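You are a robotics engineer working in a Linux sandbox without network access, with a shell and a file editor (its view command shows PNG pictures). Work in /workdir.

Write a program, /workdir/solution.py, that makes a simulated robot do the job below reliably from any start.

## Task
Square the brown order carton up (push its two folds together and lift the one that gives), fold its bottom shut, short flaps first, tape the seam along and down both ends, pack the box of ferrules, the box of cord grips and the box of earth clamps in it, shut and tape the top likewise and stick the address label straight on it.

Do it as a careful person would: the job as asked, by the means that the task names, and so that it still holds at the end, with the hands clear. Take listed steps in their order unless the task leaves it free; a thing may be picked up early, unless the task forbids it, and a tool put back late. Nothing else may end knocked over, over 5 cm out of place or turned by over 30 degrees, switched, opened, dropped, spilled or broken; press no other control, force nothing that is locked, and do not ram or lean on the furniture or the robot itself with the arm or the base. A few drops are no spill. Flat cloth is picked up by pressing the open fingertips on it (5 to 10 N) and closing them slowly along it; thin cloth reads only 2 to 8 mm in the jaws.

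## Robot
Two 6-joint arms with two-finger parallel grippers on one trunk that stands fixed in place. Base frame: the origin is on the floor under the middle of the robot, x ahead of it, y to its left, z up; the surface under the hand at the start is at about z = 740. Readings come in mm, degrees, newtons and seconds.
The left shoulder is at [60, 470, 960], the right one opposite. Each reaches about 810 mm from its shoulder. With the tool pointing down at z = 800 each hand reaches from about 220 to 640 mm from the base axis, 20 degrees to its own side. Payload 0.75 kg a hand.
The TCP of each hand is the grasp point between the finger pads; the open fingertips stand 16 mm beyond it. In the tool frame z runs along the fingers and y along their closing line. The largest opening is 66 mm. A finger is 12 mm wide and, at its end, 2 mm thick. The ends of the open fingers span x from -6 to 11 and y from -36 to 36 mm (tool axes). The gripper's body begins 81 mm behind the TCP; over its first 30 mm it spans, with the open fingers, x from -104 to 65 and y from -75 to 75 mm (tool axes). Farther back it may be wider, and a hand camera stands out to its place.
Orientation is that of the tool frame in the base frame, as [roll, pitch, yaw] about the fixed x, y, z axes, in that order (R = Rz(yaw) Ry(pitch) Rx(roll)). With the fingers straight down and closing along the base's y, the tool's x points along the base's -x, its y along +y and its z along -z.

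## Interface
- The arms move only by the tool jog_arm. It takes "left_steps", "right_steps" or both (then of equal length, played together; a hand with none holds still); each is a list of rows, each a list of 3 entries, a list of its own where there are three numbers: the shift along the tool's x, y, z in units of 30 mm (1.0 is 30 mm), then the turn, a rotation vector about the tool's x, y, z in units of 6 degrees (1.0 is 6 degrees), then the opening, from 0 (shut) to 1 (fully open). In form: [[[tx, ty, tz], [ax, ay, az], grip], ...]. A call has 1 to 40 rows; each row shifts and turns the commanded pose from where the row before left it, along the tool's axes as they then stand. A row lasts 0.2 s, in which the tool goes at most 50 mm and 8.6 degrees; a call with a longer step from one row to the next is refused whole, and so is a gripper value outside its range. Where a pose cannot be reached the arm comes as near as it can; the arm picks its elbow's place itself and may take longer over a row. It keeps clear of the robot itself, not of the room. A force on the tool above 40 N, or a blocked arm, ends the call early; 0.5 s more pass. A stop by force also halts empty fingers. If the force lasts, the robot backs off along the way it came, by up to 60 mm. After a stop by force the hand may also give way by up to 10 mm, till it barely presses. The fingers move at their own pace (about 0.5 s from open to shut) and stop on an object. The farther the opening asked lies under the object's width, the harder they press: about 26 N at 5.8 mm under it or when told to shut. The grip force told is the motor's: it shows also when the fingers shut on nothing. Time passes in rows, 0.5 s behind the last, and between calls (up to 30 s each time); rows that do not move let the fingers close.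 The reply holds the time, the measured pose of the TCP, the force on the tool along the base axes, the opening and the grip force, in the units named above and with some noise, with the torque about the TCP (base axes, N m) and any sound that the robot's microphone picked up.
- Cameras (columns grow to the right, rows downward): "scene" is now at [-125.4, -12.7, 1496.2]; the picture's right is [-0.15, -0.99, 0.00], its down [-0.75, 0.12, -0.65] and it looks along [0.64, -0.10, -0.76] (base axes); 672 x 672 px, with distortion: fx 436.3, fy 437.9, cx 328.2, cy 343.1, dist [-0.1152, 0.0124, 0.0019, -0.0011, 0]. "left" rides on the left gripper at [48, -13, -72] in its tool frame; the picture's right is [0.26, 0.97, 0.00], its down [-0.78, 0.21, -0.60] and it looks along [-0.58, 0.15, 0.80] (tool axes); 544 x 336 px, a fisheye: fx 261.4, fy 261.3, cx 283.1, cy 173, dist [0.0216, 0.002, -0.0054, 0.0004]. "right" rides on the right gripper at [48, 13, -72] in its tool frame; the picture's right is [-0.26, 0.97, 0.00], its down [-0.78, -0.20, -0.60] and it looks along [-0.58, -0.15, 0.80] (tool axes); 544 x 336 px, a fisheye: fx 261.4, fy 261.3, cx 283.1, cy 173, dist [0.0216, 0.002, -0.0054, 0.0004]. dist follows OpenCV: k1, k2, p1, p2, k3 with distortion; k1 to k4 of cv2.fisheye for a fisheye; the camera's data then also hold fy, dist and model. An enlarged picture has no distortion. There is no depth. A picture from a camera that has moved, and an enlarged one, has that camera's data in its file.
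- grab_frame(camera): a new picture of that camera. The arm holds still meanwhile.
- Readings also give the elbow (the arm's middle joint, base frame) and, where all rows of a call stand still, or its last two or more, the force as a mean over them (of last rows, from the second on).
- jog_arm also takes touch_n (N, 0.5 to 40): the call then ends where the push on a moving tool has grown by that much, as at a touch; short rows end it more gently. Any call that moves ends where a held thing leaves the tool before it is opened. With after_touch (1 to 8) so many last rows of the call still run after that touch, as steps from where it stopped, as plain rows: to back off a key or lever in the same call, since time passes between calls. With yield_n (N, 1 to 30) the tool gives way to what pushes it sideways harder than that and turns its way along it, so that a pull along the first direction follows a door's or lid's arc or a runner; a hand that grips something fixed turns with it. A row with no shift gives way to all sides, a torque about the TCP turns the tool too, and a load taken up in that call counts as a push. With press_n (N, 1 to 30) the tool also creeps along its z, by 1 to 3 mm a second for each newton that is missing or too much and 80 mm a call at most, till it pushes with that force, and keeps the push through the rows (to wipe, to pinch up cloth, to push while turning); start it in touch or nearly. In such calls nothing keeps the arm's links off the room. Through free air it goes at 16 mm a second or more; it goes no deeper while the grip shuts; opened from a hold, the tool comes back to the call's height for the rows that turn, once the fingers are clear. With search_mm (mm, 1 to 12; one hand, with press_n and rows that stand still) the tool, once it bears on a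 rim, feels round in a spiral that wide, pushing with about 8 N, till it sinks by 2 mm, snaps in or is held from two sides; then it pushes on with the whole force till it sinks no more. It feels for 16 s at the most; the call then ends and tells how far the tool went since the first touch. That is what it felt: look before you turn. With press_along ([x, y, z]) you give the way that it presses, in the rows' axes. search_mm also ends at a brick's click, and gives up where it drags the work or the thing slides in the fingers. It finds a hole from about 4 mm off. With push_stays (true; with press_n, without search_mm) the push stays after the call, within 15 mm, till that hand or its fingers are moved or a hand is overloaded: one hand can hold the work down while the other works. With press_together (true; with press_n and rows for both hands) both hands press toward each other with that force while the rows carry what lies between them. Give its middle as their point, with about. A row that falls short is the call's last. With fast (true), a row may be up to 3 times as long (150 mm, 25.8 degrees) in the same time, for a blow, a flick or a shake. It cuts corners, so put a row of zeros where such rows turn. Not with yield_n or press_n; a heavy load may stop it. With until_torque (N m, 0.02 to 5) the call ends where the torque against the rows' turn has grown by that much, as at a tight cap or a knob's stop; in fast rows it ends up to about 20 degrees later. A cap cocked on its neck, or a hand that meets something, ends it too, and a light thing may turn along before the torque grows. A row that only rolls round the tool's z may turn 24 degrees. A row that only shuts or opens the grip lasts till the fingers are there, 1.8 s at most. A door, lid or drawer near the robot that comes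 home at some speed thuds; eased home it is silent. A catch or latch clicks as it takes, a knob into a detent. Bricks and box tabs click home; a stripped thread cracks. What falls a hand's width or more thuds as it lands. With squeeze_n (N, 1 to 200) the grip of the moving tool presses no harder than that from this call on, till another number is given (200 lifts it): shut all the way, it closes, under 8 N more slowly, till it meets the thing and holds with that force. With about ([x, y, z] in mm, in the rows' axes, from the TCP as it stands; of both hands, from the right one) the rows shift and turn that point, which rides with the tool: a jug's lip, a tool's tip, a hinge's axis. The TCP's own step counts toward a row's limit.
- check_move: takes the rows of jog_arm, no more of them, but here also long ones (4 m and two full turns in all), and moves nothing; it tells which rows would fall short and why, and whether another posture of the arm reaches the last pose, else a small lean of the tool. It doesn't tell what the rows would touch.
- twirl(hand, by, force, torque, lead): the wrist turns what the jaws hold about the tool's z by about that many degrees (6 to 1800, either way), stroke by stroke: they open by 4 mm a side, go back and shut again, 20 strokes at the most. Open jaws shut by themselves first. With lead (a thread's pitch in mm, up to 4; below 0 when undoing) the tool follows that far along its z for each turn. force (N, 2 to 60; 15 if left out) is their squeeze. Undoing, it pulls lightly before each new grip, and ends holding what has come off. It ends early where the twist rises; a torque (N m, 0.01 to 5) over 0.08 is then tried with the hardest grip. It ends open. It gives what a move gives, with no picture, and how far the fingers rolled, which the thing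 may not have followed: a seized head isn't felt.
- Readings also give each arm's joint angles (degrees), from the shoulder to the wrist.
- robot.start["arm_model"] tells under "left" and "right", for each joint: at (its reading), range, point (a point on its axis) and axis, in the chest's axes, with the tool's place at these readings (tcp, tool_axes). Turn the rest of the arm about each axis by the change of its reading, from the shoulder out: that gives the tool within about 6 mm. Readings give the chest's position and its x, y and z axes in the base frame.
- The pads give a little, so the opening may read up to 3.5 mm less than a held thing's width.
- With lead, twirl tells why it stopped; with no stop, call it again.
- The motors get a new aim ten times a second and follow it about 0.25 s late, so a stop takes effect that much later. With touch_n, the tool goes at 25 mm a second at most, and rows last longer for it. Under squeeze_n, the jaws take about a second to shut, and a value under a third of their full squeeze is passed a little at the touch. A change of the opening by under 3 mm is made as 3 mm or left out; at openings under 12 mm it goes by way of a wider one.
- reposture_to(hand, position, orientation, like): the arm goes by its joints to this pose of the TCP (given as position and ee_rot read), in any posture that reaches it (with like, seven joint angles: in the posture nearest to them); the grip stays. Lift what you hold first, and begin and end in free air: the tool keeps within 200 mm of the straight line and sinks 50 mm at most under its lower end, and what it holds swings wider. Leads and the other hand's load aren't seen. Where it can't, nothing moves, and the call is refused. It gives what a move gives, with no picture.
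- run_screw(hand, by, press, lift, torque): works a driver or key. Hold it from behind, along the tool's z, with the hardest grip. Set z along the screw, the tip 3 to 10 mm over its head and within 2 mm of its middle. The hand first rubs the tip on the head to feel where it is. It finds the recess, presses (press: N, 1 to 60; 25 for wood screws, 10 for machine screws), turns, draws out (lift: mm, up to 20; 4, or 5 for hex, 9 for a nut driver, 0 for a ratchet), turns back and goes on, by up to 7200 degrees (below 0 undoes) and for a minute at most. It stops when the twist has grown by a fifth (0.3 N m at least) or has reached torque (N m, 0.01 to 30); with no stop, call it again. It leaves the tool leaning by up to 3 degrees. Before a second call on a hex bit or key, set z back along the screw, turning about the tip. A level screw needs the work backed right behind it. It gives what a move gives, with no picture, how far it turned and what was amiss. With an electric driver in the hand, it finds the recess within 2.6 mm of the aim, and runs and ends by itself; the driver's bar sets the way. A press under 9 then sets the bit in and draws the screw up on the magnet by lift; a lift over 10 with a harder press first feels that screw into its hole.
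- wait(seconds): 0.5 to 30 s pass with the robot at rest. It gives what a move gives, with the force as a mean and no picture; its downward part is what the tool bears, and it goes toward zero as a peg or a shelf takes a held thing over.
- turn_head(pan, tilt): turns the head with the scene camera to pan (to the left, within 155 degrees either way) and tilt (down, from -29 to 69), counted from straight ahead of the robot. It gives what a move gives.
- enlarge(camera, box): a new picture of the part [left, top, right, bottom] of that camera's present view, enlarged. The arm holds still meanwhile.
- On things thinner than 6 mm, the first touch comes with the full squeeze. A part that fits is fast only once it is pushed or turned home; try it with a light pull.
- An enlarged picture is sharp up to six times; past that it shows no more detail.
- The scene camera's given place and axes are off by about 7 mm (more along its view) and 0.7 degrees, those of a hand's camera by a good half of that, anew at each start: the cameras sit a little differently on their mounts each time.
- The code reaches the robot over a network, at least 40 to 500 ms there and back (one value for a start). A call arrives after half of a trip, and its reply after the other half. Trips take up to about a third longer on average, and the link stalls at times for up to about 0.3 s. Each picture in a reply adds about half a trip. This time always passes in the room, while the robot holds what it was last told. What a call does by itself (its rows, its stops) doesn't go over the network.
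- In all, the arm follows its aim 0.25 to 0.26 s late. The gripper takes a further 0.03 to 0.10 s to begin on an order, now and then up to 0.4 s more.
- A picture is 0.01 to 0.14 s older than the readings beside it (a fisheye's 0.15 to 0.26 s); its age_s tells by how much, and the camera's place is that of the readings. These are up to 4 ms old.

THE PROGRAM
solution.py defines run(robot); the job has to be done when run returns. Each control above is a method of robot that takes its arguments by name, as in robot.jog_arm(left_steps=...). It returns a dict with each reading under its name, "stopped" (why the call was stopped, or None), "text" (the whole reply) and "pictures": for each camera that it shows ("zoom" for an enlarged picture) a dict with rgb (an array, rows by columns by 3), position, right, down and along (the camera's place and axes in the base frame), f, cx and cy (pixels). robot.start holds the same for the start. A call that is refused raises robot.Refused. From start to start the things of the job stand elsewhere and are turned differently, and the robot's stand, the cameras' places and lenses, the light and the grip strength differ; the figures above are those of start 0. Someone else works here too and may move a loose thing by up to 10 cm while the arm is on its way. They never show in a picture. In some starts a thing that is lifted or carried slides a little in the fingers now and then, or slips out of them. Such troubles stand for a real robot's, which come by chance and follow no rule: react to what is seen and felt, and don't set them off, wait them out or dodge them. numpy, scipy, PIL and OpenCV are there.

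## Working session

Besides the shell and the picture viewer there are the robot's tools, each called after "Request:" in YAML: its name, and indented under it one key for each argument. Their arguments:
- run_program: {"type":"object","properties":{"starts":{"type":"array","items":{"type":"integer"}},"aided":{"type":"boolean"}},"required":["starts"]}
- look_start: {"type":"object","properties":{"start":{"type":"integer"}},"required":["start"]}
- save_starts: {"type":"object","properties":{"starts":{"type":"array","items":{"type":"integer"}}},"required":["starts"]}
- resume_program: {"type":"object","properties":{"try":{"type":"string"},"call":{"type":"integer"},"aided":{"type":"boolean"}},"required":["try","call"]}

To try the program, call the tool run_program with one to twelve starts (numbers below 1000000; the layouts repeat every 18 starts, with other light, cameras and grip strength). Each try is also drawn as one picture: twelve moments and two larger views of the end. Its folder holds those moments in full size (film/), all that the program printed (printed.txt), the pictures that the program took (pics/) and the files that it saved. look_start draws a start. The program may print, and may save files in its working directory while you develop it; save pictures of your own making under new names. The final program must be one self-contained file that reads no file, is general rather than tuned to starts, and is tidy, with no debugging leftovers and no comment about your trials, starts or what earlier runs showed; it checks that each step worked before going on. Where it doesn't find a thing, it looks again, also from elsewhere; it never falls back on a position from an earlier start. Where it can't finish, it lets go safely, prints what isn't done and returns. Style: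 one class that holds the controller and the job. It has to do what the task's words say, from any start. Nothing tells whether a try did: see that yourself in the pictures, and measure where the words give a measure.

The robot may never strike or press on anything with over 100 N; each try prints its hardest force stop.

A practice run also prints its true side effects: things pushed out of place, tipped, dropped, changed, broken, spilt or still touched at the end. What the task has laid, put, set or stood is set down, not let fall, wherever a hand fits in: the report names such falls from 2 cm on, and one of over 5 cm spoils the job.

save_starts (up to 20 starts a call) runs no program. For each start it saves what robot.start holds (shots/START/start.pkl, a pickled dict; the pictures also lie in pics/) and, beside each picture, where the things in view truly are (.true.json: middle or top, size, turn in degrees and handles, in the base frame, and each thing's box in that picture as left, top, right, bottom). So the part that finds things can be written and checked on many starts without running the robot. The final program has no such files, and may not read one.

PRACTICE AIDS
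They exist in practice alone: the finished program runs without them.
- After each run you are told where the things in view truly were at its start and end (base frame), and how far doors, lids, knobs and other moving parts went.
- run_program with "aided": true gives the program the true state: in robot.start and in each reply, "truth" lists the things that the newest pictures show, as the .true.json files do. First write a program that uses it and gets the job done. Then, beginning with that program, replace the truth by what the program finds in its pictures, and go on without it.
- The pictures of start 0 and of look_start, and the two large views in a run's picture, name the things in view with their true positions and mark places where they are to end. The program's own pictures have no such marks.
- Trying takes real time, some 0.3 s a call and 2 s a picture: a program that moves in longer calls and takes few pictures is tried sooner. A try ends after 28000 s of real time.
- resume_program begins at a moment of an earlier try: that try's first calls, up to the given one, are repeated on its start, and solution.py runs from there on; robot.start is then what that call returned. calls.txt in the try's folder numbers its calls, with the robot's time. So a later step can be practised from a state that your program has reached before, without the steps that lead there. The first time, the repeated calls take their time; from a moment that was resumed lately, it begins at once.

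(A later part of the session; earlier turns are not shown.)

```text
truly, parts that move: brown order carton left bottom flap turns from 90 (shut) to 0 (open) degrees: 0 at the start, 0 to 0 on the way, 0 at the end; brown order carton front bottom flap turns from 90 (shut) to 0 (open) degrees: 0 at the start, 0 to 0 on the way, 0 at the end; brown order carton left wall turns from 90 (shut) to 0 (open) degrees: 2 at the start, 2 to 2 on the way, 2 at the end; brown order carton back bottom flap turns from 90 (shut) to 0 (open) degrees: 0 at the start, 0 to 0 on the way, 0 at the end; brown order carton back wall turns from 90 (shut) to 0 (open) degrees: 178 at the start, 178 to 178 on the way, 178 at the end; brown order carton left top flap turns from 90 (shut) to 0 (open) degrees: 0 at the start, 0 to 0 on the way, 0 at the end; brown order carton front top flap turns from 90 (shut) to 0 (open) degrees: 0 at the start, 0 to 0 on the way, 0 at the end; brown order carton back top flap turns from 90 (shut) to 0 (open) degrees: 0 at the start, 0 to 0 on the way, 0 at the end
stage 0 real 85
FAILED #11 the carton is not to be seen as expected [('survey', 925), ('locate', 899)]
FAILED #19 the carton is not to be seen as expected [('survey', 925), ('locate', 899)]
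FAILED #27 the carton is not to be seen as expected [('survey', 925), ('locate', 899)]

start 22: the program ran to its end; ended at 30 s after 27 calls; force stops 0; side effects: none; picture: runs/094_start22/film.png
truly, at the start (base frame, mm): box of ferrules middle [399.0, 15.0, 765.0], turned -87.0 degrees; brown order carton inside top [464.0, -185.0, 813.0], turned -88.0 degrees; box of cord grips middle [491.0, 15.0, 766.0], turned -94.0 degrees; box of earth clamps middle [583.0, 15.0, 764.0], turned -88.0 degrees; address label middle [609.0, 163.0, 815.0], turned -86.0 degrees; brown order carton left bottom flap middle [425.0, -156.0, 748.0], turned to 0.0 degrees (shut 90.0, open 0.0); brown order carton front bottom flap middle [422.0, -186.0, 742.0], turned to 0.0 degrees (shut 90.0, open 0.0); brown order carton back bottom flap middle [426.0, -326.0, 751.0], turned to 0.0 degrees (shut 90.0, open 0.0); brown order carton left wall middle [512.0, -153.0, 748.0], turned to 2.0 degrees (shut 90.0, open 0.0); brown order carton back wall middle [517.0, -323.0, 751.0], turned to 178.0 degrees (shut 90.0, open 0.0); order tray middle [491.0, 15.0, 745.0], turned -90.0 degrees; brown order carton left top flap middle [600.0, -151.0, 748.0], turned to 0.0 degrees (shut 90.0, open 0.0); brown order carton front top flap middle [604.0, -181.0, 742.0], turned to 0.0 degrees (shut 90.0, open 0.0); brown order carton back top flap middle [608.0, -321.0, 751.0], turned to 0.0 degrees (shut 90.0, open 0.0); label feeder middle [642.0, 166.0, 777.0], turned -86.0 degrees
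truly, at the end (base frame, mm): brown order carton middle [513.0, -183.0, 742.0], turned -88.0 degrees; box of ferrules middle [399.0, 15.0, 765.0], turned -87.0 degrees; brown order carton inside top [464.0, -185.0, 813.0], turned -88.0 degrees; box of cord grips middle [491.0, 15.0, 766.0], turned -94.0 degrees; box of earth clamps middle [583.0, 15.0, 764.0], turned -88.0 degrees; address label middle [609.0, 163.0, 815.0], turned -86.0 degrees; brown order carton right bottom flap middle [430.0, -356.0, 744.0], turned to -0.0 degrees (shut 90.0, open 0.0); brown order carton back bottom flap middle [426.0, -326.0, 751.0], turned to 0.0 degrees (shut 90.0, open 0.0); brown order carton back wall middle [517.0, -323.0, 751.0], turned to 178.0 degrees (shut 90.0, open 0.0); green tape gun middle [590.0, -551.0, 769.0], turned 3.0 degrees; brown order carton front bottom flap middle [422.0, -186.0, 742.0], turned to 0.0 degrees (shut 90.0, open 0.0)
truly, parts that move: brown order carton left bottom flap turns from 90 (shut) to 0 (open) degrees: 0 at the start, 0 to 0 on the way, 0 at the end; brown order carton front bottom flap turns from 90 (shut) to 0 (open) degrees: 0 at the start, 0 to 0 on the way, 0 at the end; brown order carton back bottom flap turns from 90 (shut) to 0 (open) degrees: 0 at the start, 0 to 0 on the way, 0 at the end; brown order carton left wall turns from 90 (shut) to 0 (open) degrees: 2 at the start, 2 to 2 on the way, 2 at the end; brown order carton back wall turns from 90 (shut) to 0 (open) degrees: 178 at the start, 178 to 178 on the way, 178 at the end; brown order carton left top flap turns from 90 (shut) to 0 (open) degrees: 0 at the start, 0 to 0 on the way, 0 at the end; brown order carton front top flap turns from 90 (shut)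 to 0 (open) degrees: 0 at the start, 0 to 0 on the way, 0 at the end; brown order carton back top flap turns from 90 (shut) to 0 (open) degrees: 0 at the start, 0 to 0 on the way, 0 at the end
stage 0 real 61
FAILED #11 the carton is not to be seen as expected [('survey', 925), ('locate', 899)]
FAILED #19 the carton is not to be seen as expected [('survey', 925), ('locate', 899)]
FAILED #27 the carton is not to be seen as expected [('survey', 925), ('locate', 899)]

start 23: the program ran to its end; ended at 1351 s after 579 calls; force stops 0; side effects: none; picture: runs/094_start23/film.png
truly, at the start (base frame, mm): brown order carton middle [473.0, -53.0, 742.0], turned -110.0 degrees; box of ferrules middle [562.0, 168.0, 765.0], turned 92.0 degrees; brown order carton inside top [427.0, -36.0, 813.0], turned -110.0 degrees; box of cord grips middle [470.0, 170.0, 766.0], turned 85.0 degrees; box of earth clamps middle [378.0, 173.0, 764.0], turned 91.0 degrees; address label middle [459.0, 330.0, 815.0], turned -90.0 degrees; label feeder middle [492.0, 330.0, 777.0], turned -90.0 degrees; order tray middle [470.0, 170.0, 745.0], turned 89.0 degrees; brown order carton back bottom flap middle [340.0, -154.0, 751.0], turned to 0.0 degrees (shut 90.0, open 0.0); brown order carton front bottom flap middle [387.0, -22.0, 742.0], turned to 0.0 degrees (shut 90.0, open 0.0); brown order carton left bottom flap middle [401.0, 5.0, 748.0], turned to 0.0 degrees (shut 90.0, open 0.0); brown order carton back wall middle [426.0, -185.0, 751.0], turned to 178.0 degrees (shut 90.0, open 0.0); brown order carton left wall middle [483.0, -24.0, 748.0], turned to 2.0 degrees (shut 90.0, open 0.0); brown order carton back top flap middle [513.0, -215.0, 751.0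], turned to 0.0 degrees (shut 90.0, open 0.0); brown order carton left top flap middle [566.0, -54.0, 748.0], turned to 0.0 degrees (shut 90.0, open 0.0); brown order carton front top flap middle [559.0, -83.0, 742.0], turned to 0.0 degrees (shut 90.0, open 0.0)
truly, at the end (base frame, mm): brown order carton middle [337.0, -235.0, 866.0], turned -6.0 degrees; box of ferrules middle [562.0, 168.0, 765.0], turned 92.0 degrees; brown order carton inside top [345.0, -163.0, 916.0], turned -6.0 degrees; box of cord grips middle [470.0, 170.0, 766.0], turned 85.0 degrees; box of earth clamps middle [378.0, 173.0, 764.0], turned 91.0 degrees; address label middle [459.0, 330.0, 815.0], turned -90.0 degrees; brown order carton front bottom flap middle [341.0, -199.0, 923.0], turned to 88.7 degrees (shut 90.0, open 0.0); brown order carton left bottom flap middle [281.0, -158.0, 918.0], turned to 90.0 degrees (shut 90.0, open 0.0); green tape gun middle [448.0, -433.0, 769.0], turned 2.0 degrees; brown order carton right bottom flap middle [413.0, -169.0, 918.0], turned to 90.1 degrees (shut 90.0, open 0.0); label feeder middle [492.0, 330.0, 777.0], turned -90.0 degrees; brown order carton front top flap middle [337.0, -235.0, 775.0], turned to 0.1 degrees (shut 90.0, open 0.0); brown order carton back bottom flap middle [352.0, -128.0, 922.0], turned to 90.3 degrees (shut 90.0, open 0.0); brown order carton left wall middle [245.0, -153.0, 866.0], turned to 88.2 degrees (shut 90.0, open 0.0); brown order carton right wall middle [448.0, -174.0, 866.0], turned to 88.2 degrees (shut 90.0, open 0.0); orange work t-shirt middle [573.0, 569.0, 780.0], its own corners (two of the hem, then the upper outer ends) [[451.0, 572.0, 742.0], [582.0, 581.0, 742.0], [475.0, 456.0, 749.0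], [488.0, 633.0, 741.0]], the middle of its top edge [688.0, 543.0, 745.0], 14% lying open
truly, parts that move: brown order carton back bottom flap turns from 90 (shut) to 0 (open) degrees: 0 at the start, -9.5 to 90.9 on the way, 90.3 at the end; brown order carton front bottom flap turns from 90 (shut) to 0 (open) degrees: 0 at the start, 0 to 90.5 on the way, 88.7 at the end; brown order carton left bottom flap turns from 90 (shut) to 0 (open) degrees: 0 at the start, 0 to 157 on the way, 90 at the end; brown order carton back wall turns from 90 (shut) to 0 (open) degrees: 178 at the start, 45 to 178 on the way, 91.8 at the end; brown order carton left wall turns from 90 (shut) to 0 (open) degrees: 2 at the start, 2 to 135 on the way, 88.2 at the end; brown order carton back top flap turns from 90 (shut) to 0 (open) degrees: 0 at the start, -3.8 to 3.9 on the way, 1 at the end; brown order carton left top flap turns from 90 (shut) to 0 (open) degrees: 0 at the start, 0 to 0 on the way, 0 at the end; brown order carton front top flap turns from 90 (shut) to 0 (open) degrees: 0 at the start, -1.8 to 10.3 on the way, 0.1 at the end
stage 6 real 1816
FAILED #373 the tape does not cover the seam and its end [('tape', 1342)]
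FAILED #477 the tape does not cover the seam and its end [('tape', 1342)]
FAILED #579 the tape does not cover the seam and its end [('tape', 1342)]

start 24: the program ran to its end; ended at 476 s after 204 calls; force stops 1, the hardest at 43 N; side effects: none; picture: runs/094_start24/film.png
truly, at the start (base frame, mm): brown order carton middle [427.0, -99.0, 742.0], turned -91.0 degrees; box of ferrules middle [524.0, 105.0, 765.0], turned 97.0 degrees; brown order carton inside top [377.0, -98.0, 813.0], turned -91.0 degrees; box of cord grips middle [432.0, 98.0, 766.0], turned 90.0 degrees; box of earth clamps middle [340.0, 91.0, 764.0], turned 96.0 degrees; address label middle [454.0, 275.0, 815.0], turned -91.0 degrees; label feeder middle [487.0, 274.0, 777.0], turned -91.0 degrees; order tray middle [432.0, 98.0, 745.0], turned 94.0 degrees; brown order carton front bottom flap middle [336.0, -97.0, 742.0], turned to 0.0 degrees (shut 90.0, open 0.0); brown order carton left bottom flap middle [340.0, -67.0, 748.0], turned to 0.0 degrees (shut 90.0, open 0.0); brown order carton back bottom flap middle [332.0, -237.0, 751.0], turned to 0.0 degrees (shut 90.0, open 0.0); brown order carton left wall middle [428.0, -69.0, 748.0], turned to 2.0 degrees (shut 90.0, open 0.0); brown order carton back wall middle [424.0, -239.0, 751.0], turned to 178.0 degrees (shut 90.0, open 0.0); brown order carton left top flap middle [515.0, -71.0, 748.0], turned to 0.0 degrees (shut 90.0, open 0.0); brown order carton front top flap middle [518.0, -101.0, 742.0], turned to 0.0 degrees (shut 90.0, open 0.0); brown order carton back top flap middle [515.0, -241.0, 751.0], turned to 0.0 degrees (shut 90.0, open 0.0)
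truly, at the end (base frame, mm): brown order carton middle [348.0, -220.0, 866.0], turned -175.0 degrees; box of ferrules middle [524.0, 105.0, 765.0], turned 97.0 degrees; brown order carton inside top [354.0, -292.0, 916.0], turned -175.0 degrees; box of cord grips middle [432.0, 98.0, 766.0], turned 90.0 degrees; box of earth clamps middle [340.0, 91.0, 764.0], turned 96.0 degrees; address label middle [454.0, 275.0, 815.0], turned -91.0 degrees; brown order carton back bottom flap middle [355.0, -364.0, 958.0], turned to -1.3 degrees (shut 90.0, open 0.0); brown order carton right bottom flap middle [285.0, -300.0, 920.0], turned to 87.3 degrees (shut 90.0, open 0.0); brown order carton back wall middle [355.0, -364.0, 866.0], turned to 92.8 degrees (shut 90.0, open 0.0); brown order carton front bottom flap middle [349.0, -237.0, 953.0], turned to 28.6 degrees (shut 90.0, open 0.0); brown order carton left bottom flap middle [417.0, -284.0, 918.0], turned to 90.8 degrees (shut 90.0, open 0.0); brown order carton right wall middle [250.0, -302.0, 866.0], turned to 87.2 degrees (shut 90.0, open 0.0); brown order carton left wall middle [453.0, -282.0, 866.0], turned to 87.2 degrees (shut 90.0, open 0.0); brown order carton back top flap middle [355.0, -363.0, 775.0], turned to 0.6 degrees (shut 90.0, open 0.0); green tape gun middle [413.0, -474.0, 769.0], turned 9.0 degrees; brown order carton right top flap middle [250.0, -301.0, 779.0], turned to -0.0 degrees (shut 90.0, open 0.0)
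truly, parts that move: brown order carton front bottom flap turns from 90 (shut) to 0 (open) degrees: 0 at the start, 0 to 40.1 on the way, 28.6 at the end; brown order carton left bottom flap turns from 90 (shut) to 0 (open) degrees: 0 at the start, 0 to 157.3 on the way, 90.8 at the end; brown order carton back bottom flap turns from 90 (shut) to 0 (open) degrees: 0 at the start, -11.2 to 8.9 on the way, -1.3 at the end; brown order carton left wall turns from 90 (shut) to 0 (open) degrees: 2 at the start, 2 to 135.1 on the way, 87.2 at the end; brown order carton back wall turns from 90 (shut) to 0 (open) degrees: 178 at the start, 45 to 178 on the way, 92.8 at the end; brown order carton left top flap turns from 90 (shut) to 0 (open) degrees: 0 at the start, 0 to 0 on the way, -0 at the end; brown order carton front top flap turns from 90 (shut) to 0 (open) degrees: 0 at the start, -1.4 to 10.7 on the way, -1.1 at the end; brown order carton back top flap turns from 90 (shut) to 0 (open) degrees: 0 at the start, 0 to 4.1 on the way, 0.6 at the end
stage 3 real 656
FAILED #162 a hand was stopped [('fold_flaps', 1172), ('fold_over', 1130), ('wedge', 1123), ('move', 406)]
FAILED #203 the left hand cannot reach [ 353. -263.  996.] [('fold_flaps', 1173), ('hold_flaps', 1150), ('trav
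FAILED #204 the left hand cannot reach [ 354. -264.  996.] [('fold_flaps', 1173), ('hold_flaps', 1150), ('trav

start 26: the program ran to its end; ended at 1058 s after 486 calls; force stops 0; side effects: none; picture: runs/094_start26/film.png
truly, at the start (base frame, mm): brown order carton middle [483.0, -46.0, 742.0], turned -95.0 degrees; box of ferrules middle [349.0, 167.0, 765.0], turned -83.0 degrees; brown order carton inside top [433.0, -42.0, 813.0], turned -95.0 degrees; box of cord grips middle [441.0, 173.0, 766.0], turned -90.0 degrees; box of earth clamps middle [533.0, 178.0, 764.0], turned -84.0 degrees; address label middle [542.0, 338.0, 815.0], turned -90.0 degrees; brown order carton front bottom flap middle [392.0, -38.0, 742.0], turned to 0.0 degrees (shut 90.0, open 0.0); brown order carton left bottom flap middle [398.0, -8.0, 748.0], turned to 0.0 degrees (shut 90.0, open 0.0); brown order carton back bottom flap middle [379.0, -177.0, 751.0], turned to 0.0 degrees (shut 90.0, open 0.0); brown order carton left wall middle [485.0, -16.0, 748.0], turned to 2.0 degrees (shut 90.0, open 0.0); brown order carton back wall middle [470.0, -185.0, 751.0], turned to 178.0 degrees (shut 90.0, open 0.0); brown order carton left top flap middle [573.0, -24.0, 748.0], turned to 0.0 degrees (shut 90.0, open 0.0); brown order carton front top flap middle [574.0, -55.0, 742.0], turned to 0.0 degrees (shut 90.0, open 0.0); order tray middle [441.0, 173.0, 745.0], turned -86.0 degrees; brown order carton back top flap middle [561.0, -194.0, 751.0], turned to 0.0 degrees (shut 90.0, open 0.0); label feeder middle [575.0, 338.0, 777.0], turned -90.0 degrees
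truly, at the end (base frame, mm): brown order carton middle [367.0, -217.0, 797.0], turned 168.0 degrees; box of ferrules middle [306.0, -138.0, 769.0], turned 79.0 degrees; brown order carton inside top [382.0, -146.0, 749.0], turned 168.0 degrees; box of cord grips middle [358.0, -154.0, 769.0], turned -101.0 degrees; box of earth clamps middle [426.0, -161.0, 768.0], turned -101.0 degrees; address label middle [542.0, 338.0, 815.0], turned -90.0 degrees; brown order carton front top flap middle [368.0, -213.0, 888.0], turned to 7.1 degrees (shut 90.0, open 0.0); green tape gun middle [478.0, -440.0, 769.0], turned 1.0 degrees; brown order carton right top flap middle [281.0, -127.0, 886.0], turned to 1.4 degrees (shut 90.0, open 0.0); brown order carton left top flap middle [481.0, -168.0, 886.0], turned to -1.4 degrees (shut 90.0, open 0.0); label feeder middle [575.0, 338.0, 777.0], turned -90.0 degrees; brown order carton right wall middle [281.0, -125.0, 798.0], turned to 88.8 degrees (shut 90.0, open 0.0); brown order carton back top flap middle [394.0, -76.0, 890.0], turned to -1.1 degrees (shut 90.0, open 0.0); brown order carton front bottom flap middle [375.0, -181.0, 742.0], turned to 89.4 degrees (shut 90.0, open 0.0); brown order carton left wall middle [480.0, -167.0, 798.0], turned to 88.8 degrees (shut 90.0, open 0.0); orange work t-shirt middle [622.0, 569.0, 780.0], its own corners (two of the hem, then the upper outer ends) [[501.0, 572.0, 742.0], [632.0, 581.0, 742.0], [525.0, 456.0, 749.0], [537.0, 634.0, 741.0]], the middle of its top edge [738.0, 543.0, 745.0], 14% lying open
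truly, parts that move: brown order carton front bottom flap turns from 90 (shut) to 0 (open) degrees: 0 at the start, 0 to 90.3 on the way, 89.4 at the end; brown order carton left bottom flap turns from 90 (shut) to 0 (open) degrees: 0 at the start, 0 to 152.7 on the way, 89.6 at the end; brown order carton back bottom flap turns from 90 (shut) to 0 (open) degrees: 0 at the start, -9.1 to 90.8 on the way, 89.8 at the end; brown order carton left wall turns from 90 (shut) to 0 (open) degrees: 2 at the start, 2 to 135 on the way, 88.8 at the end; brown order carton back wall turns from 90 (shut) to 0 (open) degrees: 178 at the start, 45 to 178 on the way, 91.2 at the end; brown order carton left top flap turns from 90 (shut) to 0 (open) degrees: 0 at the start, -2.6 to 0.4 on the way, -1.4 at the end; brown order carton front top flap turns from 90 (shut) to 0 (open) degrees: 0 at the start, -1.3 to 19.4 on the way, 7.1 at the end; brown order carton back top flap turns from 90 (shut) to 0 (open) degrees: 0 at the start, -4.7 to 6.7 on the way, -1.1 at the end
stage 11 real 1294
FAILED #467 a flap is jammed [('close_top', 1725), ('fold_flaps', 1165), ('fold_over', 1130), ('wedge', 1121)]
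FAILED #476 a flap is jammed [('close_top', 1725), ('fold_flaps', 1165), ('fold_over', 1130), ('wedge', 1121)]
FAILED #484 a flap is jammed [('close_top', 1725), ('fold_flaps', 1165), ('fold_over', 1130), ('wedge', 1121)]

start 28: the program ran to its end; ended at 523 s after 220 calls; force stops 1, the hardest at 41 N; side effects: none; picture: runs/094_start28/film.png
truly, at the start (base frame, mm): brown order carton middle [381.0, -152.0, 742.0], turned -91.0 degrees; box of ferrules middle [359.0, 42.0, 765.0], turned -88.0 degrees; brown order carton inside top [332.0, -151.0, 813.0], turned -91.0 degrees; box of cord grips middle [451.0, 41.0, 766.0], turned -95.0 degrees; box of earth clamps middle [543.0, 41.0, 764.0], turned -89.0 degrees; address label middle [509.0, 208.0, 815.0], turned -97.0 degrees; order tray middle [451.0, 41.0, 745.0], turned -91.0 degrees; brown order carton back wall middle [378.0, -292.0, 751.0], turned to 178.0 degrees (shut 90.0, open 0.0); brown order carton left wall middle [382.0, -122.0, 748.0], turned to 2.0 degrees (shut 90.0, open 0.0); brown order carton back bottom flap middle [286.0, -289.0, 751.0], turned to 0.0 degrees (shut 90.0, open 0.0); brown order carton left bottom flap middle [294.0, -120.0, 748.0], turned to 0.0 degrees (shut 90.0, open 0.0); brown order carton front bottom flap middle [290.0, -150.0, 742.0], turned to 0.0 degrees (shut 90.0, open 0.0); brown order carton back top flap middle [469.0, -294.0, 751.0], turned to 0.0 degrees (shut 90.0, open 0.0); brown order carton left top flap middle [469.0, -124.0, 748.0], turned to 0.0 degrees (shut 90.0, open 0.0); brown order carton front top flap middle [472.0, -154.0, 742.0], turned to 0.0 degrees (shut 90.0, open 0.0); label feeder middle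 [542.0, 204.0, 777.0], turned -97.0 degrees
truly, at the end (base frame, mm): brown order carton middle [354.0, -342.0, 866.0], turned -173.0 degrees; box of ferrules middle [359.0, 42.0, 765.0], turned -88.0 degrees; brown order carton inside top [364.0, -413.0, 916.0], turned -173.0 degrees; box of cord grips middle [451.0, 41.0, 766.0], turned -95.0 degrees; box of earth clamps middle [543.0, 41.0, 764.0], turned -89.0 degrees; address label middle [509.0, 208.0, 815.0], turned -97.0 degrees; brown order carton back bottom flap middle [367.0, -486.0, 958.0], turned to -1.3 degrees (shut 90.0, open 0.0); brown order carton right bottom flap middle [295.0, -424.0, 918.0], turned to 90.1 degrees (shut 90.0, open 0.0); brown order carton front bottom flap middle [357.0, -361.0, 952.0], turned to 32.0 degrees (shut 90.0, open 0.0); brown order carton left bottom flap middle [426.0, -403.0, 918.0], turned to 90.7 degrees (shut 90.0, open 0.0); brown order carton right wall middle [259.0, -427.0, 866.0], turned to 87.2 degrees (shut 90.0, open 0.0); brown order carton back wall middle [366.0, -485.0, 866.0], turned to 92.8 degrees (shut 90.0, open 0.0); brown order carton left wall middle [461.0, -400.0, 866.0], turned to 87.2 degrees (shut 90.0, open 0.0); brown order carton right top flap middle [259.0, -427.0, 779.0], turned to -0.0 degrees (shut 90.0, open 0.0); brown order carton back top flap middle [366.0, -485.0, 775.0], turned to 0.1 degrees (shut 90.0, open 0.0); brown order carton front top flap middle [354.0, -342.0, 775.0], turned to -0.4 degrees (shut 90.0, open 0.0)
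truly, parts that move: brown order carton back wall turns from 90 (shut) to 0 (open) degrees: 178 at the start, 45 to 178 on the way, 92.8 at the end; brown order carton left wall turns from 90 (shut) to 0 (open) degrees: 2 at the start, 2 to 135.1 on the way, 87.2 at the end; brown order carton back bottom flap turns from 90 (shut) to 0 (open) degrees: 0 at the start, -11.2 to 7.7 on the way, -1.3 at the end; brown order carton left bottom flap turns from 90 (shut) to 0 (open) degrees: 0 at the start, 0 to 160.1 on the way, 90.7 at the end; brown order carton front bottom flap turns from 90 (shut) to 0 (open) degrees: 0 at the start, -0.1 to 46.3 on the way, 32 at the end; brown order carton back top flap turns from 90 (shut) to 0 (open) degrees: 0 at the start, -0.6 to 3.6 on the way, 0.1 at the end; brown order carton left top flap turns from 90 (shut) to 0 (open) degrees: 0 at the start, 0 to 0 on the way, -0 at the end; brown order carton front top flap turns from 90 (shut) to 0 (open) degrees: 0 at the start, -3.1 to 10 on the way, -0.4 at the end
stage 3 real 684
FAILED #150 a hand was stopped [('fold_flaps', 1172), ('fold_over', 1130), ('wedge', 1123), ('move', 406)]
FAILED #198 a flap does not fold [('fold_flaps', 1172), ('fold_over', 1133)]
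FAILED #220 the left hand cannot reach [ 356. -386.  996.] [('fold_flaps', 1173), ('hold_flaps', 1150), ('trav

start 29: the program ran to its end; ended at 1117 s after 498 calls; force stops 0; side effects: none; picture: runs/094_start29/film.png
truly, at the start (base frame, mm): brown order carton middle [381.0, -2.0, 742.0], turned -110.0 degrees; box of ferrules middle [299.0, 215.0, 765.0], turned -87.0 degrees; brown order carton inside top [335.0, 15.0, 813.0], turned -110.0 degrees; box of cord grips middle [391.0, 215.0, 766.0], turned -94.0 degrees; box of earth clamps middle [483.0, 215.0, 764.0], turned -88.0 degrees; address label middle [508.0, 384.0, 815.0], turned -93.0 degrees; brown order carton back wall middle [332.0, -133.0, 751.0], turned to 178.0 degrees (shut 90.0, open 0.0); label feeder middle [541.0, 382.0, 777.0], turned -93.0 degrees; brown order carton back bottom flap middle [247.0, -101.0, 751.0], turned to 0.0 degrees (shut 90.0, open 0.0); brown order carton back top flap middle [418.0, -165.0, 751.0], turned to 0.0 degrees (shut 90.0, open 0.0); brown order carton left wall middle [392.0, 26.0, 748.0], turned to 2.0 degrees (shut 90.0, open 0.0); brown order carton front bottom flap middle [296.0, 30.0, 742.0], turned to 0.0 degrees (shut 90.0, open 0.0); brown order carton front top flap middle [467.0, -34.0, 742.0], turned to 0.0 degrees (shut 90.0, open 0.0); brown order carton left bottom flap middle [310.0, 57.0, 748.0], turned to 0.0 degrees (shut 90.0, open 0.0); brown order carton left top flap middle [474.0, -4.0, 748.0], turned to 0.0 degrees (shut 90.0, open 0.0); order tray middle [391.0, 215.0, 745.0], turned -90.0 degrees
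truly, at the end (base frame, mm): brown order carton middle [372.0, -211.0, 797.0], turned 168.0 degrees; box of ferrules middle [315.0, -134.0, 768.0], turned 80.0 degrees; brown order carton inside top [386.0, -140.0, 748.0], turned 168.0 degrees; box of cord grips middle [367.0, -150.0, 768.0], turned -100.0 degrees; box of earth clamps middle [433.0, -155.0, 767.0], turned 82.0 degrees; address label middle [508.0, 384.0, 815.0], turned -93.0 degrees; brown order carton front top flap middle [373.0, -206.0, 888.0], turned to 7.1 degrees (shut 90.0, open 0.0); green tape gun middle [423.0, -374.0, 769.0], turned 5.0 degrees; brown order carton right top flap middle [286.0, -120.0, 885.0], turned to 1.4 degrees (shut 90.0, open 0.0); brown order carton left top flap middle [486.0, -161.0, 885.0], turned to -1.4 degrees (shut 90.0, open 0.0); label feeder middle [541.0, 382.0, 777.0], turned -93.0 degrees; orange work t-shirt middle [573.0, 619.0, 780.0], its own corners (two of the hem, then the upper outer ends) [[451.0, 622.0, 742.0], [582.0, 631.0, 742.0], [475.0, 506.0, 749.0], [488.0, 683.0, 741.0]], the middle of its top edge [688.0, 593.0, 745.0], 14% lying open; order tray middle [391.0, 215.0, 745.0], turned -90.0 degrees; brown order carton right wall middle [285.0, -119.0, 798.0], turned to 89.1 degrees (shut 90.0, open 0.0); brown order carton front bottom flap middle [379.0, -175.0, 742.0], turned to 89.8 degrees (shut 90.0, open 0.0); brown order carton back top flap middle [399.0, -69.0, 889.0], turned to -0.7 degrees (shut 90.0, open 0.0)
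truly, parts that move: brown order carton back wall turns from 90 (shut) to 0 (open) degrees: 178 at the start, 45 to 178 on the way, 90.9 at the end; brown order carton back bottom flap turns from 90 (shut) to 0 (open) degrees: 0 at the start, -11.1 to 90.9 on the way, 89.9 at the end; brown order carton back top flap turns from 90 (shut) to 0 (open) degrees: 0 at the start, -5.4 to 6.8 on the way, -0.7 at the end; brown order carton left wall turns from 90 (shut) to 0 (open) degrees: 2 at the start, 2 to 135 on the way, 89.1 at the end; brown order carton front bottom flap turns from 90 (shut) to 0 (open) degrees: 0 at the start, 0 to 90.9 on the way, 89.8 at the end; brown order carton front top flap turns from 90 (shut) to 0 (open) degrees: 0 at the start, -1.2 to 19.4 on the way, 7.1 at the end; brown order carton left bottom flap turns from 90 (shut) to 0 (open) degrees: 0 at the start, 0 to 155.6 on the way, 89.7 at the end; brown order carton left top flap turns from 90 (shut) to 0 (open) degrees: 0 at the start, -4.8 to 1.3 on the way, -1.4 at the end
stage 11 real 1368
FAILED #479 a flap is jammed [('close_top', 1725), ('fold_flaps', 1165), ('fold_over', 1130), ('wedge', 1121)]
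FAILED #488 a flap is jammed [('close_top', 1725), ('fold_flaps', 1165), ('fold_over', 1130), ('wedge', 1121)]
FAILED #496 a flap is jammed [('close_top', 1725), ('fold_flaps', 1165), ('fold_over', 1130), ('wedge', 1121)]

start 30: the program ran to its end; ended at 1134 s after 468 calls; force stops 0; side effects: none; picture: runs/094_start30/film.png
truly, at the start (base frame, mm): brown order carton middle [454.0, -141.0, 742.0], turned -79.0 degrees; box of ferrules middle [346.0, 65.0, 765.0], turned -87.0 degrees; brown order carton inside top [405.0, -150.0, 813.0], turned -79.0 degrees; box of cord grips middle [438.0, 64.0, 766.0], turned -94.0 degrees; box of earth clamps middle [530.0, 64.0, 764.0], turned -88.0 degrees; address label middle [511.0, 224.0, 815.0], turned -59.0 degrees; order tray middle [438.0, 64.0, 745.0], turned -90.0 degrees; brown order carton back bottom flap middle [390.0, -295.0, 751.0], turned to 0.0 degrees (shut 90.0, open 0.0); label feeder middle [540.0, 242.0, 777.0], turned -59.0 degrees; brown order carton front bottom flap middle [364.0, -157.0, 742.0], turned to 0.0 degrees (shut 90.0, open 0.0); brown order carton left bottom flap middle [363.0, -127.0, 748.0], turned to 0.0 degrees (shut 90.0, open 0.0); brown order carton back wall middle [480.0, -278.0, 751.0], turned to 178.0 degrees (shut 90.0, open 0.0); brown order carton left wall middle [449.0, -111.0, 748.0], turned to 2.0 degrees (shut 90.0, open 0.0); brown order carton back top flap middle [569.0, -261.0, 751.0], turned to 0.0 degrees (shut 90.0, open 0.0); brown order carton left top flap middle [534.0, -95.0, 748.0], turned to 0.0 degrees (shut 90.0, open 0.0); brown order carton front top flap middle [544.0, -124.0, 742.0], turned to 0.0 degrees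 (shut 90.0, open 0.0)
truly, at the end (base frame, mm): brown order carton middle [354.0, -233.0, 866.0], turned -5.0 degrees; box of ferrules middle [346.0, 65.0, 765.0], turned -87.0 degrees; brown order carton inside top [360.0, -162.0, 916.0], turned -5.0 degrees; box of cord grips middle [438.0, 64.0, 766.0], turned -94.0 degrees; box of earth clamps middle [530.0, 64.0, 764.0], turned -88.0 degrees; address label middle [511.0, 224.0, 815.0], turned -59.0 degrees; brown order carton front bottom flap middle [357.0, -197.0, 923.0], turned to 89.3 degrees (shut 90.0, open 0.0); brown order carton left bottom flap middle [297.0, -157.0, 918.0], turned to 90.0 degrees (shut 90.0, open 0.0); green tape gun middle [470.0, -508.0, 769.0], turned -4.0 degrees; brown order carton right bottom flap middle [429.0, -166.0, 918.0], turned to 90.0 degrees (shut 90.0, open 0.0); brown order carton back bottom flap middle [370.0, -126.0, 922.0], turned to 90.3 degrees (shut 90.0, open 0.0); brown order carton left wall middle [262.0, -152.0, 866.0], turned to 87.4 degrees (shut 90.0, open 0.0); brown order carton front top flap middle [354.0, -233.0, 775.0], turned to -0.1 degrees (shut 90.0, open 0.0); brown order carton right wall middle [465.0, -171.0, 866.0], turned to 87.4 degrees (shut 90.0, open 0.0); brown order carton left top flap middle [262.0, -152.0, 779.0], turned to 0.0 degrees (shut 90.0, open 0.0); brown order carton back wall middle [373.0, -91.0, 866.0], turned to 92.6 degrees (shut 90.0, open 0.0)
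truly, parts that move: brown order carton back bottom flap turns from 90 (shut) to 0 (open) degrees: 0 at the start, -11.4 to 90.4 on the way, 90.3 at the end; brown order carton front bottom flap turns from 90 (shut) to 0 (open) degrees: 0 at the start, 0 to 90.3 on the way, 89.3 at the end; brown order carton left bottom flap turns from 90 (shut) to 0 (open) degrees: 0 at the start, 0 to 160.4 on the way, 90 at the end; brown order carton back wall turns from 90 (shut) to 0 (open) degrees: 178 at the start, 45 to 178 on the way, 92.6 at the end; brown order carton left wall turns from 90 (shut) to 0 (open) degrees: 2 at the start, 2 to 135.1 on the way, 87.4 at the end; brown order carton back top flap turns from 90 (shut) to 0 (open) degrees: 0 at the start, -4.5 to 5.1 on the way, 1.3 at the end; brown order carton left top flap turns from 90 (shut) to 0 (open) degrees: 0 at the start, 0 to 0 on the way, 0 at the end; brown order carton front top flap turns from 90 (shut) to 0 (open) degrees: 0 at the start, -1.1 to 9.2 on the way, -0.1 at the end
stage 6 real 1553
FAILED #348 the tape does not cover the seam and its end [('tape', 1342)]
FAILED #446 the tape does not cover the seam and its end [('tape', 1342)]
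FAILED #466 the tape gun is not in the hand as it should be [('tape', 1325), ('see_hold', 1258)]

start 31: the program ran to its end; ended at 514 s after 236 calls; force stops 1, the hardest at 45 N; side effects: none; picture: runs/094_start31/film.png
truly, at the start (base frame, mm): box of ferrules middle [285.0, -22.0, 765.0], turned -88.0 degrees; brown order carton inside top [345.0, -223.0, 813.0], turned -111.0 degrees; box of cord grips middle [377.0, -23.0, 766.0], turned -95.0 degrees; box of earth clamps middle [469.0, -24.0, 764.0], turned -89.0 degrees; address label middle [437.0, 147.0, 815.0], turned -96.0 degrees; brown order carton back top flap middle [425.0, -405.0, 751.0], turned to 0.0 degrees (shut 90.0, open 0.0); brown order carton back wall middle [340.0, -372.0, 751.0], turned to 178.0 degrees (shut 90.0, open 0.0); brown order carton front top flap middle [476.0, -275.0, 742.0], turned to 0.0 degrees (shut 90.0, open 0.0); brown order carton back bottom flap middle [255.0, -338.0, 751.0], turned to 0.0 degrees (shut 90.0, open 0.0); green tape gun middle [345.0, -597.0, 769.0], turned 10.0 degrees; brown order carton left top flap middle [483.0, -245.0, 748.0], turned to 0.0 degrees (shut 90.0, open 0.0); brown order carton left wall middle [402.0, -213.0, 748.0], turned to 2.0 degrees (shut 90.0, open 0.0); order tray middle [377.0, -23.0, 745.0], turned -91.0 degrees; brown order carton front bottom flap middle [306.0, -208.0, 742.0], turned to 0.0 degrees (shut 90.0, open 0.0); brown order carton left bottom flap middle [321.0, -181.0, 748.0], turned to 0.0 degrees (shut 90.0, open 0.0); carton leaflet middle [705.0, -337.0, 873.0], turned -81.0 degrees
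truly, at the end (base frame, mm): brown order carton middle [351.0, -262.0, 866.0], turned -176.0 degrees; box of ferrules middle [285.0, -18.0, 765.0], turned -89.0 degrees; brown order carton inside top [355.0, -333.0, 916.0], turned -176.0 degrees; box of cord grips middle [377.0, -23.0, 766.0], turned -95.0 degrees; box of earth clamps middle [469.0, -24.0, 764.0], turned -89.0 degrees; address label middle [437.0, 147.0, 815.0], turned -96.0 degrees; brown order carton back bottom flap middle [353.0, -406.0, 958.0], turned to -1.4 degrees (shut 90.0, open 0.0); brown order carton right bottom flap middle [286.0, -339.0, 918.0], turned to 89.9 degrees (shut 90.0, open 0.0); brown order carton back wall middle [353.0, -405.0, 866.0], turned to 92.8 degrees (shut 90.0, open 0.0); brown order carton front bottom flap middle [352.0, -285.0, 949.0], turned to 41.2 degrees (shut 90.0, open 0.0); brown order carton left bottom flap middle [418.0, -328.0, 916.0], turned to 93.2 degrees (shut 90.0, open 0.0); brown order carton right wall middle [250.0, -340.0, 866.0], turned to 87.2 degrees (shut 90.0, open 0.0); brown order carton left wall middle [453.0, -327.0, 866.0], turned to 87.2 degrees (shut 90.0, open 0.0); brown order carton back top flap middle [353.0, -404.0, 775.0], turned to 1.8 degrees (shut 90.0, open 0.0); brown order carton right top flap middle [250.0, -340.0, 779.0], turned to -0.0 degrees (shut 90.0, open 0.0); green tape gun middle [345.0, -597.0, 769.0], turned 10.0 degrees
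truly, parts that move: brown order carton back top flap turns from 90 (shut) to 0 (open) degrees: 0 at the start, -0.3 to 11.3 on the way, 1.8 at the end; brown order carton back wall turns from 90 (shut) to 0 (open) degrees: 178 at the start, 45 to 178 on the way, 92.8 at the end; brown order carton front top flap turns from 90 (shut) to 0 (open) degrees: 0 at the start, -7.8 to 8.3 on the way, -1 at the end; brown order carton back bottom flap turns from 90 (shut) to 0 (open) degrees: 0 at the start, -9.6 to 8.7 on the way, -1.4 at the end; brown order carton left top flap turns from 90 (shut) to 0 (open) degrees: 0 at the start, 0 to 0 on the way, -0 at the end; brown order carton left wall turns from 90 (shut) to 0 (open) degrees: 2 at the start, 2 to 135.1 on the way, 87.2 at the end; brown order carton front bottom flap turns from 90 (shut) to 0 (open) degrees: 0 at the start, -0.3 to 84.6 on the way, 41.2 at the end; brown order carton left bottom flap turns from 90 (shut) to 0 (open) degrees: 0 at the start, 0 to 162.9 on the way, 93.2 at the end
stage 3 real 720
FAILED #177 a hand was stopped [('fold_flaps', 1172), ('fold_over', 1130), ('wedge', 1123), ('move', 406)]
FAILED #225 a flap does not fold [('fold_flaps', 1172), ('fold_over', 1133)]
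FAILED #236 the carton is not to be seen as expected [('fold_flaps', 1172), ('fold_over', 1131), ('see_flap',

start 33: the program ran to its end; ended at 1094 s after 444 calls; force stops 2, the hardest at 40 N; side effects: none; picture: runs/094_start33/film.png
truly, at the start (base frame, mm): box of ferrules middle [364.0, 34.0, 765.0], turned 1.0 degrees; brown order carton inside top [473.0, -144.0, 813.0], turned -102.0 degrees; box of cord grips middle [367.0, 126.0, 766.0], turned -6.0 degrees; box of earth clamps middle [371.0, 218.0, 764.0], turned 0.0 degrees; address label middle [555.0, 249.0, 815.0], turned -101.0 degrees; brown order carton back bottom flap middle [403.0, -272.0, 751.0], turned to 0.0 degrees (shut 90.0, open 0.0); brown order carton front bottom flap middle [433.0, -135.0, 742.0], turned to 0.0 degrees (shut 90.0, open 0.0); brown order carton left bottom flap middle [443.0, -106.0, 748.0], turned to 0.0 degrees (shut 90.0, open 0.0); order tray middle [367.0, 126.0, 745.0], turned -2.0 degrees; brown order carton back wall middle [492.0, -291.0, 751.0], turned to 178.0 degrees (shut 90.0, open 0.0); brown order carton left wall middle [528.0, -125.0, 748.0], turned to 2.0 degrees (shut 90.0, open 0.0); brown order carton back top flap middle [582.0, -311.0, 751.0], turned to 0.0 degrees (shut 90.0, open 0.0); brown order carton front top flap middle [611.0, -174.0, 742.0], turned to 0.0 degrees (shut 90.0, open 0.0); brown order carton left top flap middle [614.0, -144.0, 748.0], turned to 0.0 degrees (shut 90.0, open 0.0); label feeder middle [587.0, 243.0, 777.0], turned -101.0 degrees; green tape gun middle [446.0, -512.0, 769.0], turned 7.0 degrees
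truly, at the end (base frame, mm): brown order carton middle [339.0, -288.0, 798.0], turned -178.0 degrees; box of ferrules middle [364.0, 34.0, 765.0], turned 1.0 degrees; brown order carton inside top [337.0, -216.0, 748.0], turned -178.0 degrees; box of cord grips middle [367.0, 126.0, 766.0], turned -6.0 degrees; box of earth clamps middle [371.0, 218.0, 764.0], turned 0.0 degrees; address label middle [555.0, 249.0, 815.0], turned -101.0 degrees; brown order carton front top flap middle [339.0, -283.0, 889.0], turned to 7.7 degrees (shut 90.0, open 0.0); brown order carton right top flap middle [234.0, -220.0, 885.0], turned to 0.0 degrees (shut 90.0, open 0.0); brown order carton left top flap middle [437.0, -213.0, 885.0], turned to 1.2 degrees (shut 90.0, open 0.0); brown order carton back top flap middle [333.0, -145.0, 889.0], turned to 1.5 degrees (shut 90.0, open 0.0); brown order carton right wall middle [234.0, -219.0, 797.0], turned to 89.4 degrees (shut 90.0, open 0.0); brown order carton left wall middle [438.0, -213.0, 797.0], turned to 89.4 degrees (shut 90.0, open 0.0); brown order carton front bottom flap middle [338.0, -252.0, 742.0], turned to 89.9 degrees (shut 90.0, open 0.0); brown order carton left bottom flap middle [402.0, -214.0, 746.0], turned to 89.9 degrees (shut 90.0, open 0.0); brown order carton back wall middle [333.0, -144.0, 797.0], turned to 90.6 degrees (shut 90.0, open 0.0); orange work t-shirt middle [623.0, 469.0, 780.0], its own corners (two of the hem, then the upper outer ends) [[501.0, 472.0, 742.0], [632.0, 481.0, 742.0], [525.0, 356.0, 749.0], [538.0, 533.0, 741.0]], the middle of its top edge [738.0, 443.0, 745.0], 14% lying open
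truly, parts that move: brown order carton back bottom flap turns from 90 (shut) to 0 (open) degrees: 0 at the start, -8.9 to 91.3 on the way, 90.3 at the end; brown order carton front bottom flap turns from 90 (shut) to 0 (open) degrees: 0 at the start, 0 to 90.5 on the way, 89.9 at the end; brown order carton left bottom flap turns from 90 (shut) to 0 (open) degrees: 0 at the start, 0 to 159.3 on the way, 89.9 at the end; brown order carton back wall turns from 90 (shut) to 0 (open) degrees: 178 at the start, 45 to 178 on the way, 90.6 at the end; brown order carton left wall turns from 90 (shut) to 0 (open) degrees: 2 at the start, 2 to 135.1 on the way, 89.4 at the end; brown order carton back top flap turns from 90 (shut) to 0 (open) degrees: 0 at the start, -5.2 to 11.3 on the way, 1.5 at the end; brown order carton front top flap turns from 90 (shut) to 0 (open) degrees: 0 at the start, -7.9 to 19.5 on the way, 7.7 at the end; brown order carton left top flap turns from 90 (shut) to 0 (open) degrees: 0 at the start, 0 to 1.4 on the way, 1.2 at the end
stage 8 real 1310
FAILED #421 the box of ferrules was missed [('pack', 1568), ('take_box', 1525)]
FAILED #435 the box of ferrules was missed [('pack', 1568), ('take_box', 1525)]
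FAILED #442 the box of ferrules is out of reach [('pack', 1568), ('take_box', 1516), ('approach', 513), ('plan
```

```bash
cd /workdir
L=runs/094_start24/log.txt; awk '/standing it/{f=1} f' $L | grep -v "crease:" | cut -c1-170 | head -48
```

```text
== standing it bottom up done: call 114 t=252
   #115 legs [ 362.2 -152.5] yaw -14.2 ang 88 [0 0 0 0] q0.37 f0.69 | err [ 4.9 -2.4] -0.2 z866 tilt 90 th 87.3 
   #116 wedge:1116 R [ 250.2 -119.2 1015.9] m[-1.3  0.1 -0. ] w0 F[-5 -6 -3]
   #117 legs [ 362.5 -153. ] yaw -14.5 ang 89 [0 0 0 0] q0.33 f0.66 | err [ 5.1 -2.9] -0.5 z866 tilt 90 th 87.3 
   #118 wedge:1118 R [ 268.3 -122.6  974.1] m[-0.5  0.9  9.2] w0 F[-4 -4 11]
   #119 wedge:1123 R [ 302.3 -130.9  908.9] m[-1.4  1.7  5.9] w0 F[3 5 4]
   #120 wedge:1124 R [ 293.6 -131.1 1003. ] m[-0.4 -1.  -1. ] w0 F[ 0  1 -3]
   #122 legs [ 370.2 -153.4] yaw -13.8 ang 88 [39  0  0  0] q0.42 f0.70 | err [ 4.7 -3. ] -0.8 z866 tilt 90 th 87.3 rB57
   #124 legs [ 369.5 -153.8] yaw -14.1 ang 87 [39  0  0  0] q0.41 f0.69 | err [ 3.9 -3.3] -1.1 z866 tilt 90 th 87.3 rB57
   ! #127 stopped in row 9 (right hand): the held thing left the tool
   #132 legs [ 369.9 -151.5] yaw -11.1 ang 87 [102   0   0   0] q0.39 f0.70 | err [ 6.  -3.5] -0.1 z866 tilt 90 th 87.2 rB99
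   #133 wedge:1116 R [ 483.3 -167.  1017.4] m[-0.9  1.8  1.4] w0 F[-8 -6 -4]
   #134 legs [ 370.2 -151.9] yaw -11.7 ang 87 [102   0   0   0] q0.35 f0.66 | err [ 6.3 -3.9] -0.7 z866 tilt 90 th 87.2 rB99
   #135 wedge:1116 R [ 484.8 -169.2 1012.9] m[ 0.6 -0.3 -3.1] w0 F[3 2 3]
   #136 wedge:1116 R [ 483.6 -170.3 1013.7] m[-0.6 -1.5 -2.2] w0 F[ 3  3 -2]
   #137 wedge:1116 R [ 484.3 -168.7 1020.2] m[0.2 0.2 4.3] w0 F[ 2  3 -1]
   #138 wedge:1118 R [ 473.1 -168.6  977.4] m[ 5.7 -1.7 12.6] w0 F[8 6 6]
   #139 wedge:1123 R [ 439.3 -161.3  911.5] m[ 7.4 -1.8  8.5] w0 F[-4 -5  4]
   #140 wedge:1124 R [ 443.3 -162.3 1006.2] m[ 1.5 -0.7  2.2] w0 F[ 1  1 -4]
   #142 legs [ 361.8 -151.5] yaw -12.1 ang 90 [102   0  54   0] q0.32 f0.65 | err [ 4.5 -3.2] -1.1 z866 tilt 90 th 88.3 lB53 rB86
   #144 legs [ 361.8 -150.9] yaw -11.8 ang 88 [102   0  54   0] q0.31 f0.62 | err [ 4.5 -2.6] -0.8 z866 tilt 90 th 88.3 lB53 rB86
   #150 legs [ 361.4 -152.1] yaw -10.7 ang 88 [102   0  85   0] q0.37 f0.67 | err [ 5.  -2.6] -0.7 z866 tilt 90 th 88.2 lB85 rB86
   #152 legs [ 361.4 -152.1] yaw -10.4 ang 89 [102   0  85   0] q0.35 f0.65 | err [ 5.  -2.6] -0.4 z866 tilt 90 th 88.2 lB85 rB86
   #158 legs [ 359.8 -154.1] yaw -9.1 ang 88 [102   0  90   0] q0.35 f0.67 | err [ 6.5 -3.4] -0.1 z866 tilt 90 th 87.9 lB89 rB86
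   #159 wedge:1116 R [ 347.6  -65.2 1021.3] m[-0.9  0.5  1.3] w0 F[-5 -6 -3]
   #160 legs [ 359.8 -155. ] yaw -9.7 ang 88 [102   0  90   0] q0.34 f0.68 | err [ 6.5 -4.3] -0.7 z866 tilt 90 th 87.9 lB89 rB86
   #161 wedge:1118 R [346.4 -79.1 981.4] m[-0.2  4.5 12.5] w0 F[6 8 8]
   ! #162 stopped in row 14 (right hand): the force on the tool passed its limit at 43 N (the readings are from after the stop)
   #162 wedge:1123 R [345.5 -91.3 971.4] m[0. 0. 0.] w0 F[-1 -1  5]
FAILED #162 a hand was stopped [('fold_flaps', 1172), ('fold_over', 1130), ('wedge', 1123), ('move', 406)]
   #162 L [ 297.   471.6 1056.1] err [-4.   1.6  0.7] [ 0.3  0.2 -0.1] w 65.7 0.0 q [  0 -23 110   0  92   0]
   #162 R [345.5 -91.3 971.4] err [0. 0. 0.] [0. 0. 0.] w 0.0 0.1 q [ 43   4 109  36  38  30]
   #166 legs [ 357.8 -162.8] yaw -8.4 ang 88 [102   0  90   0] q0.26 f0.65 | err [ 6.1 -2.8] -0.4 z866 tilt 90 th 88.1 fB18 lB89 rB86
   #168 legs [ 357.8 -162.4] yaw -8.6 ang 87 [102   0  90   0] q0.20 f0.57 | err [ 6.1 -2.4] -0.6 z866 tilt 90 th 88.1 fB18 lB89 rB86
   #169 legs [ 356.9 -162.8] yaw -8.4 ang 90 [102   0  90   0] q0.25 f0.65 | err [ 5.2 -2.8] -0.4 z866 tilt 90 th 88.1 fB18 lB89 rB86
   #174 legs [ 357.2 -159.8] yaw -6.1 ang 88 [92  0 90  0] q0.32 f0.66 | err [ 6.8 -2.5] -0.1 z866 tilt 90 th 87.5 fB18 lB88 rB88
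   #176 legs [ 357.2 -159.8] yaw -6.1 ang 86 [92  0 90  0] q0.29 f0.61 | err [ 6.8 -2.5] -0.1 z866 tilt 90 th 87.5 fB18 lB88 rB88
   #181 legs [ 356.1 -161.2] yaw -3.9 ang 87 [92  0 92  0] q0.32 f0.67 | err [ 6.2 -1.6] 0.1 z866 tilt 90 th 87.5 fB18 lB91 rB87
   #182 wedge:1116 R [ 336.3  -74.7 1019.7] m[-0.7 -0.4 -0.2] w0 F[-5 -6 -2]
   #183 legs [ 356.1 -160.9] yaw -3.9 ang 88 [92  0 92  0] q0.40 f0.73 | err [ 6.2 -1.3] 0.1 z866 tilt 90 th 87.5 fB18 lB91 rB87
   #184 wedge:1118 R [336.5 -89.4 970.7] m[0.7 1.8 1.8] w0 F[6 7 1]
   #185 wedge:1123 R [ 334.1 -125.9  916.8] m[ 0.6 -0.6  0.8] w0 F[-5 -5 -1]
   #186 wedge:1124 R [ 334.2 -117.  1008.5] m[0.2 0.3 0.5] w0 F[ 0  1 -4]
   #188 legs [ 354.2 -205.1] yaw -1.6 ang 88 [92 28 92  0] q0.37 f0.66 | err [ 4.9 -1.2] -0.6 z866 tilt 90 th 87.2 fB26 lB91 rB87
   #189 wedge:1116 R [ 331.3 -143.2 1009.9] m[ 0.3 -1.7  0.8] w0 F[-5 -4 -2]
   #190 legs [ 353.9 -204.8] yaw -1.6 ang 88 [92 28 92  0] q0.28 f0.59 | err [ 4.6 -0.8] -0.6 z866 tilt 90 th 87.2 fB26 lB91 rB87
   #191 wedge:1116 R [ 331.6 -140.8 1009.1] m[0.6 0.8 0. ] w0 F[-5 -4 -2]
   #192 wedge:1118 R [ 330.9 -144.8  961.2] m[0.5 3.2 3.6] w0 F[5 6 3]
```

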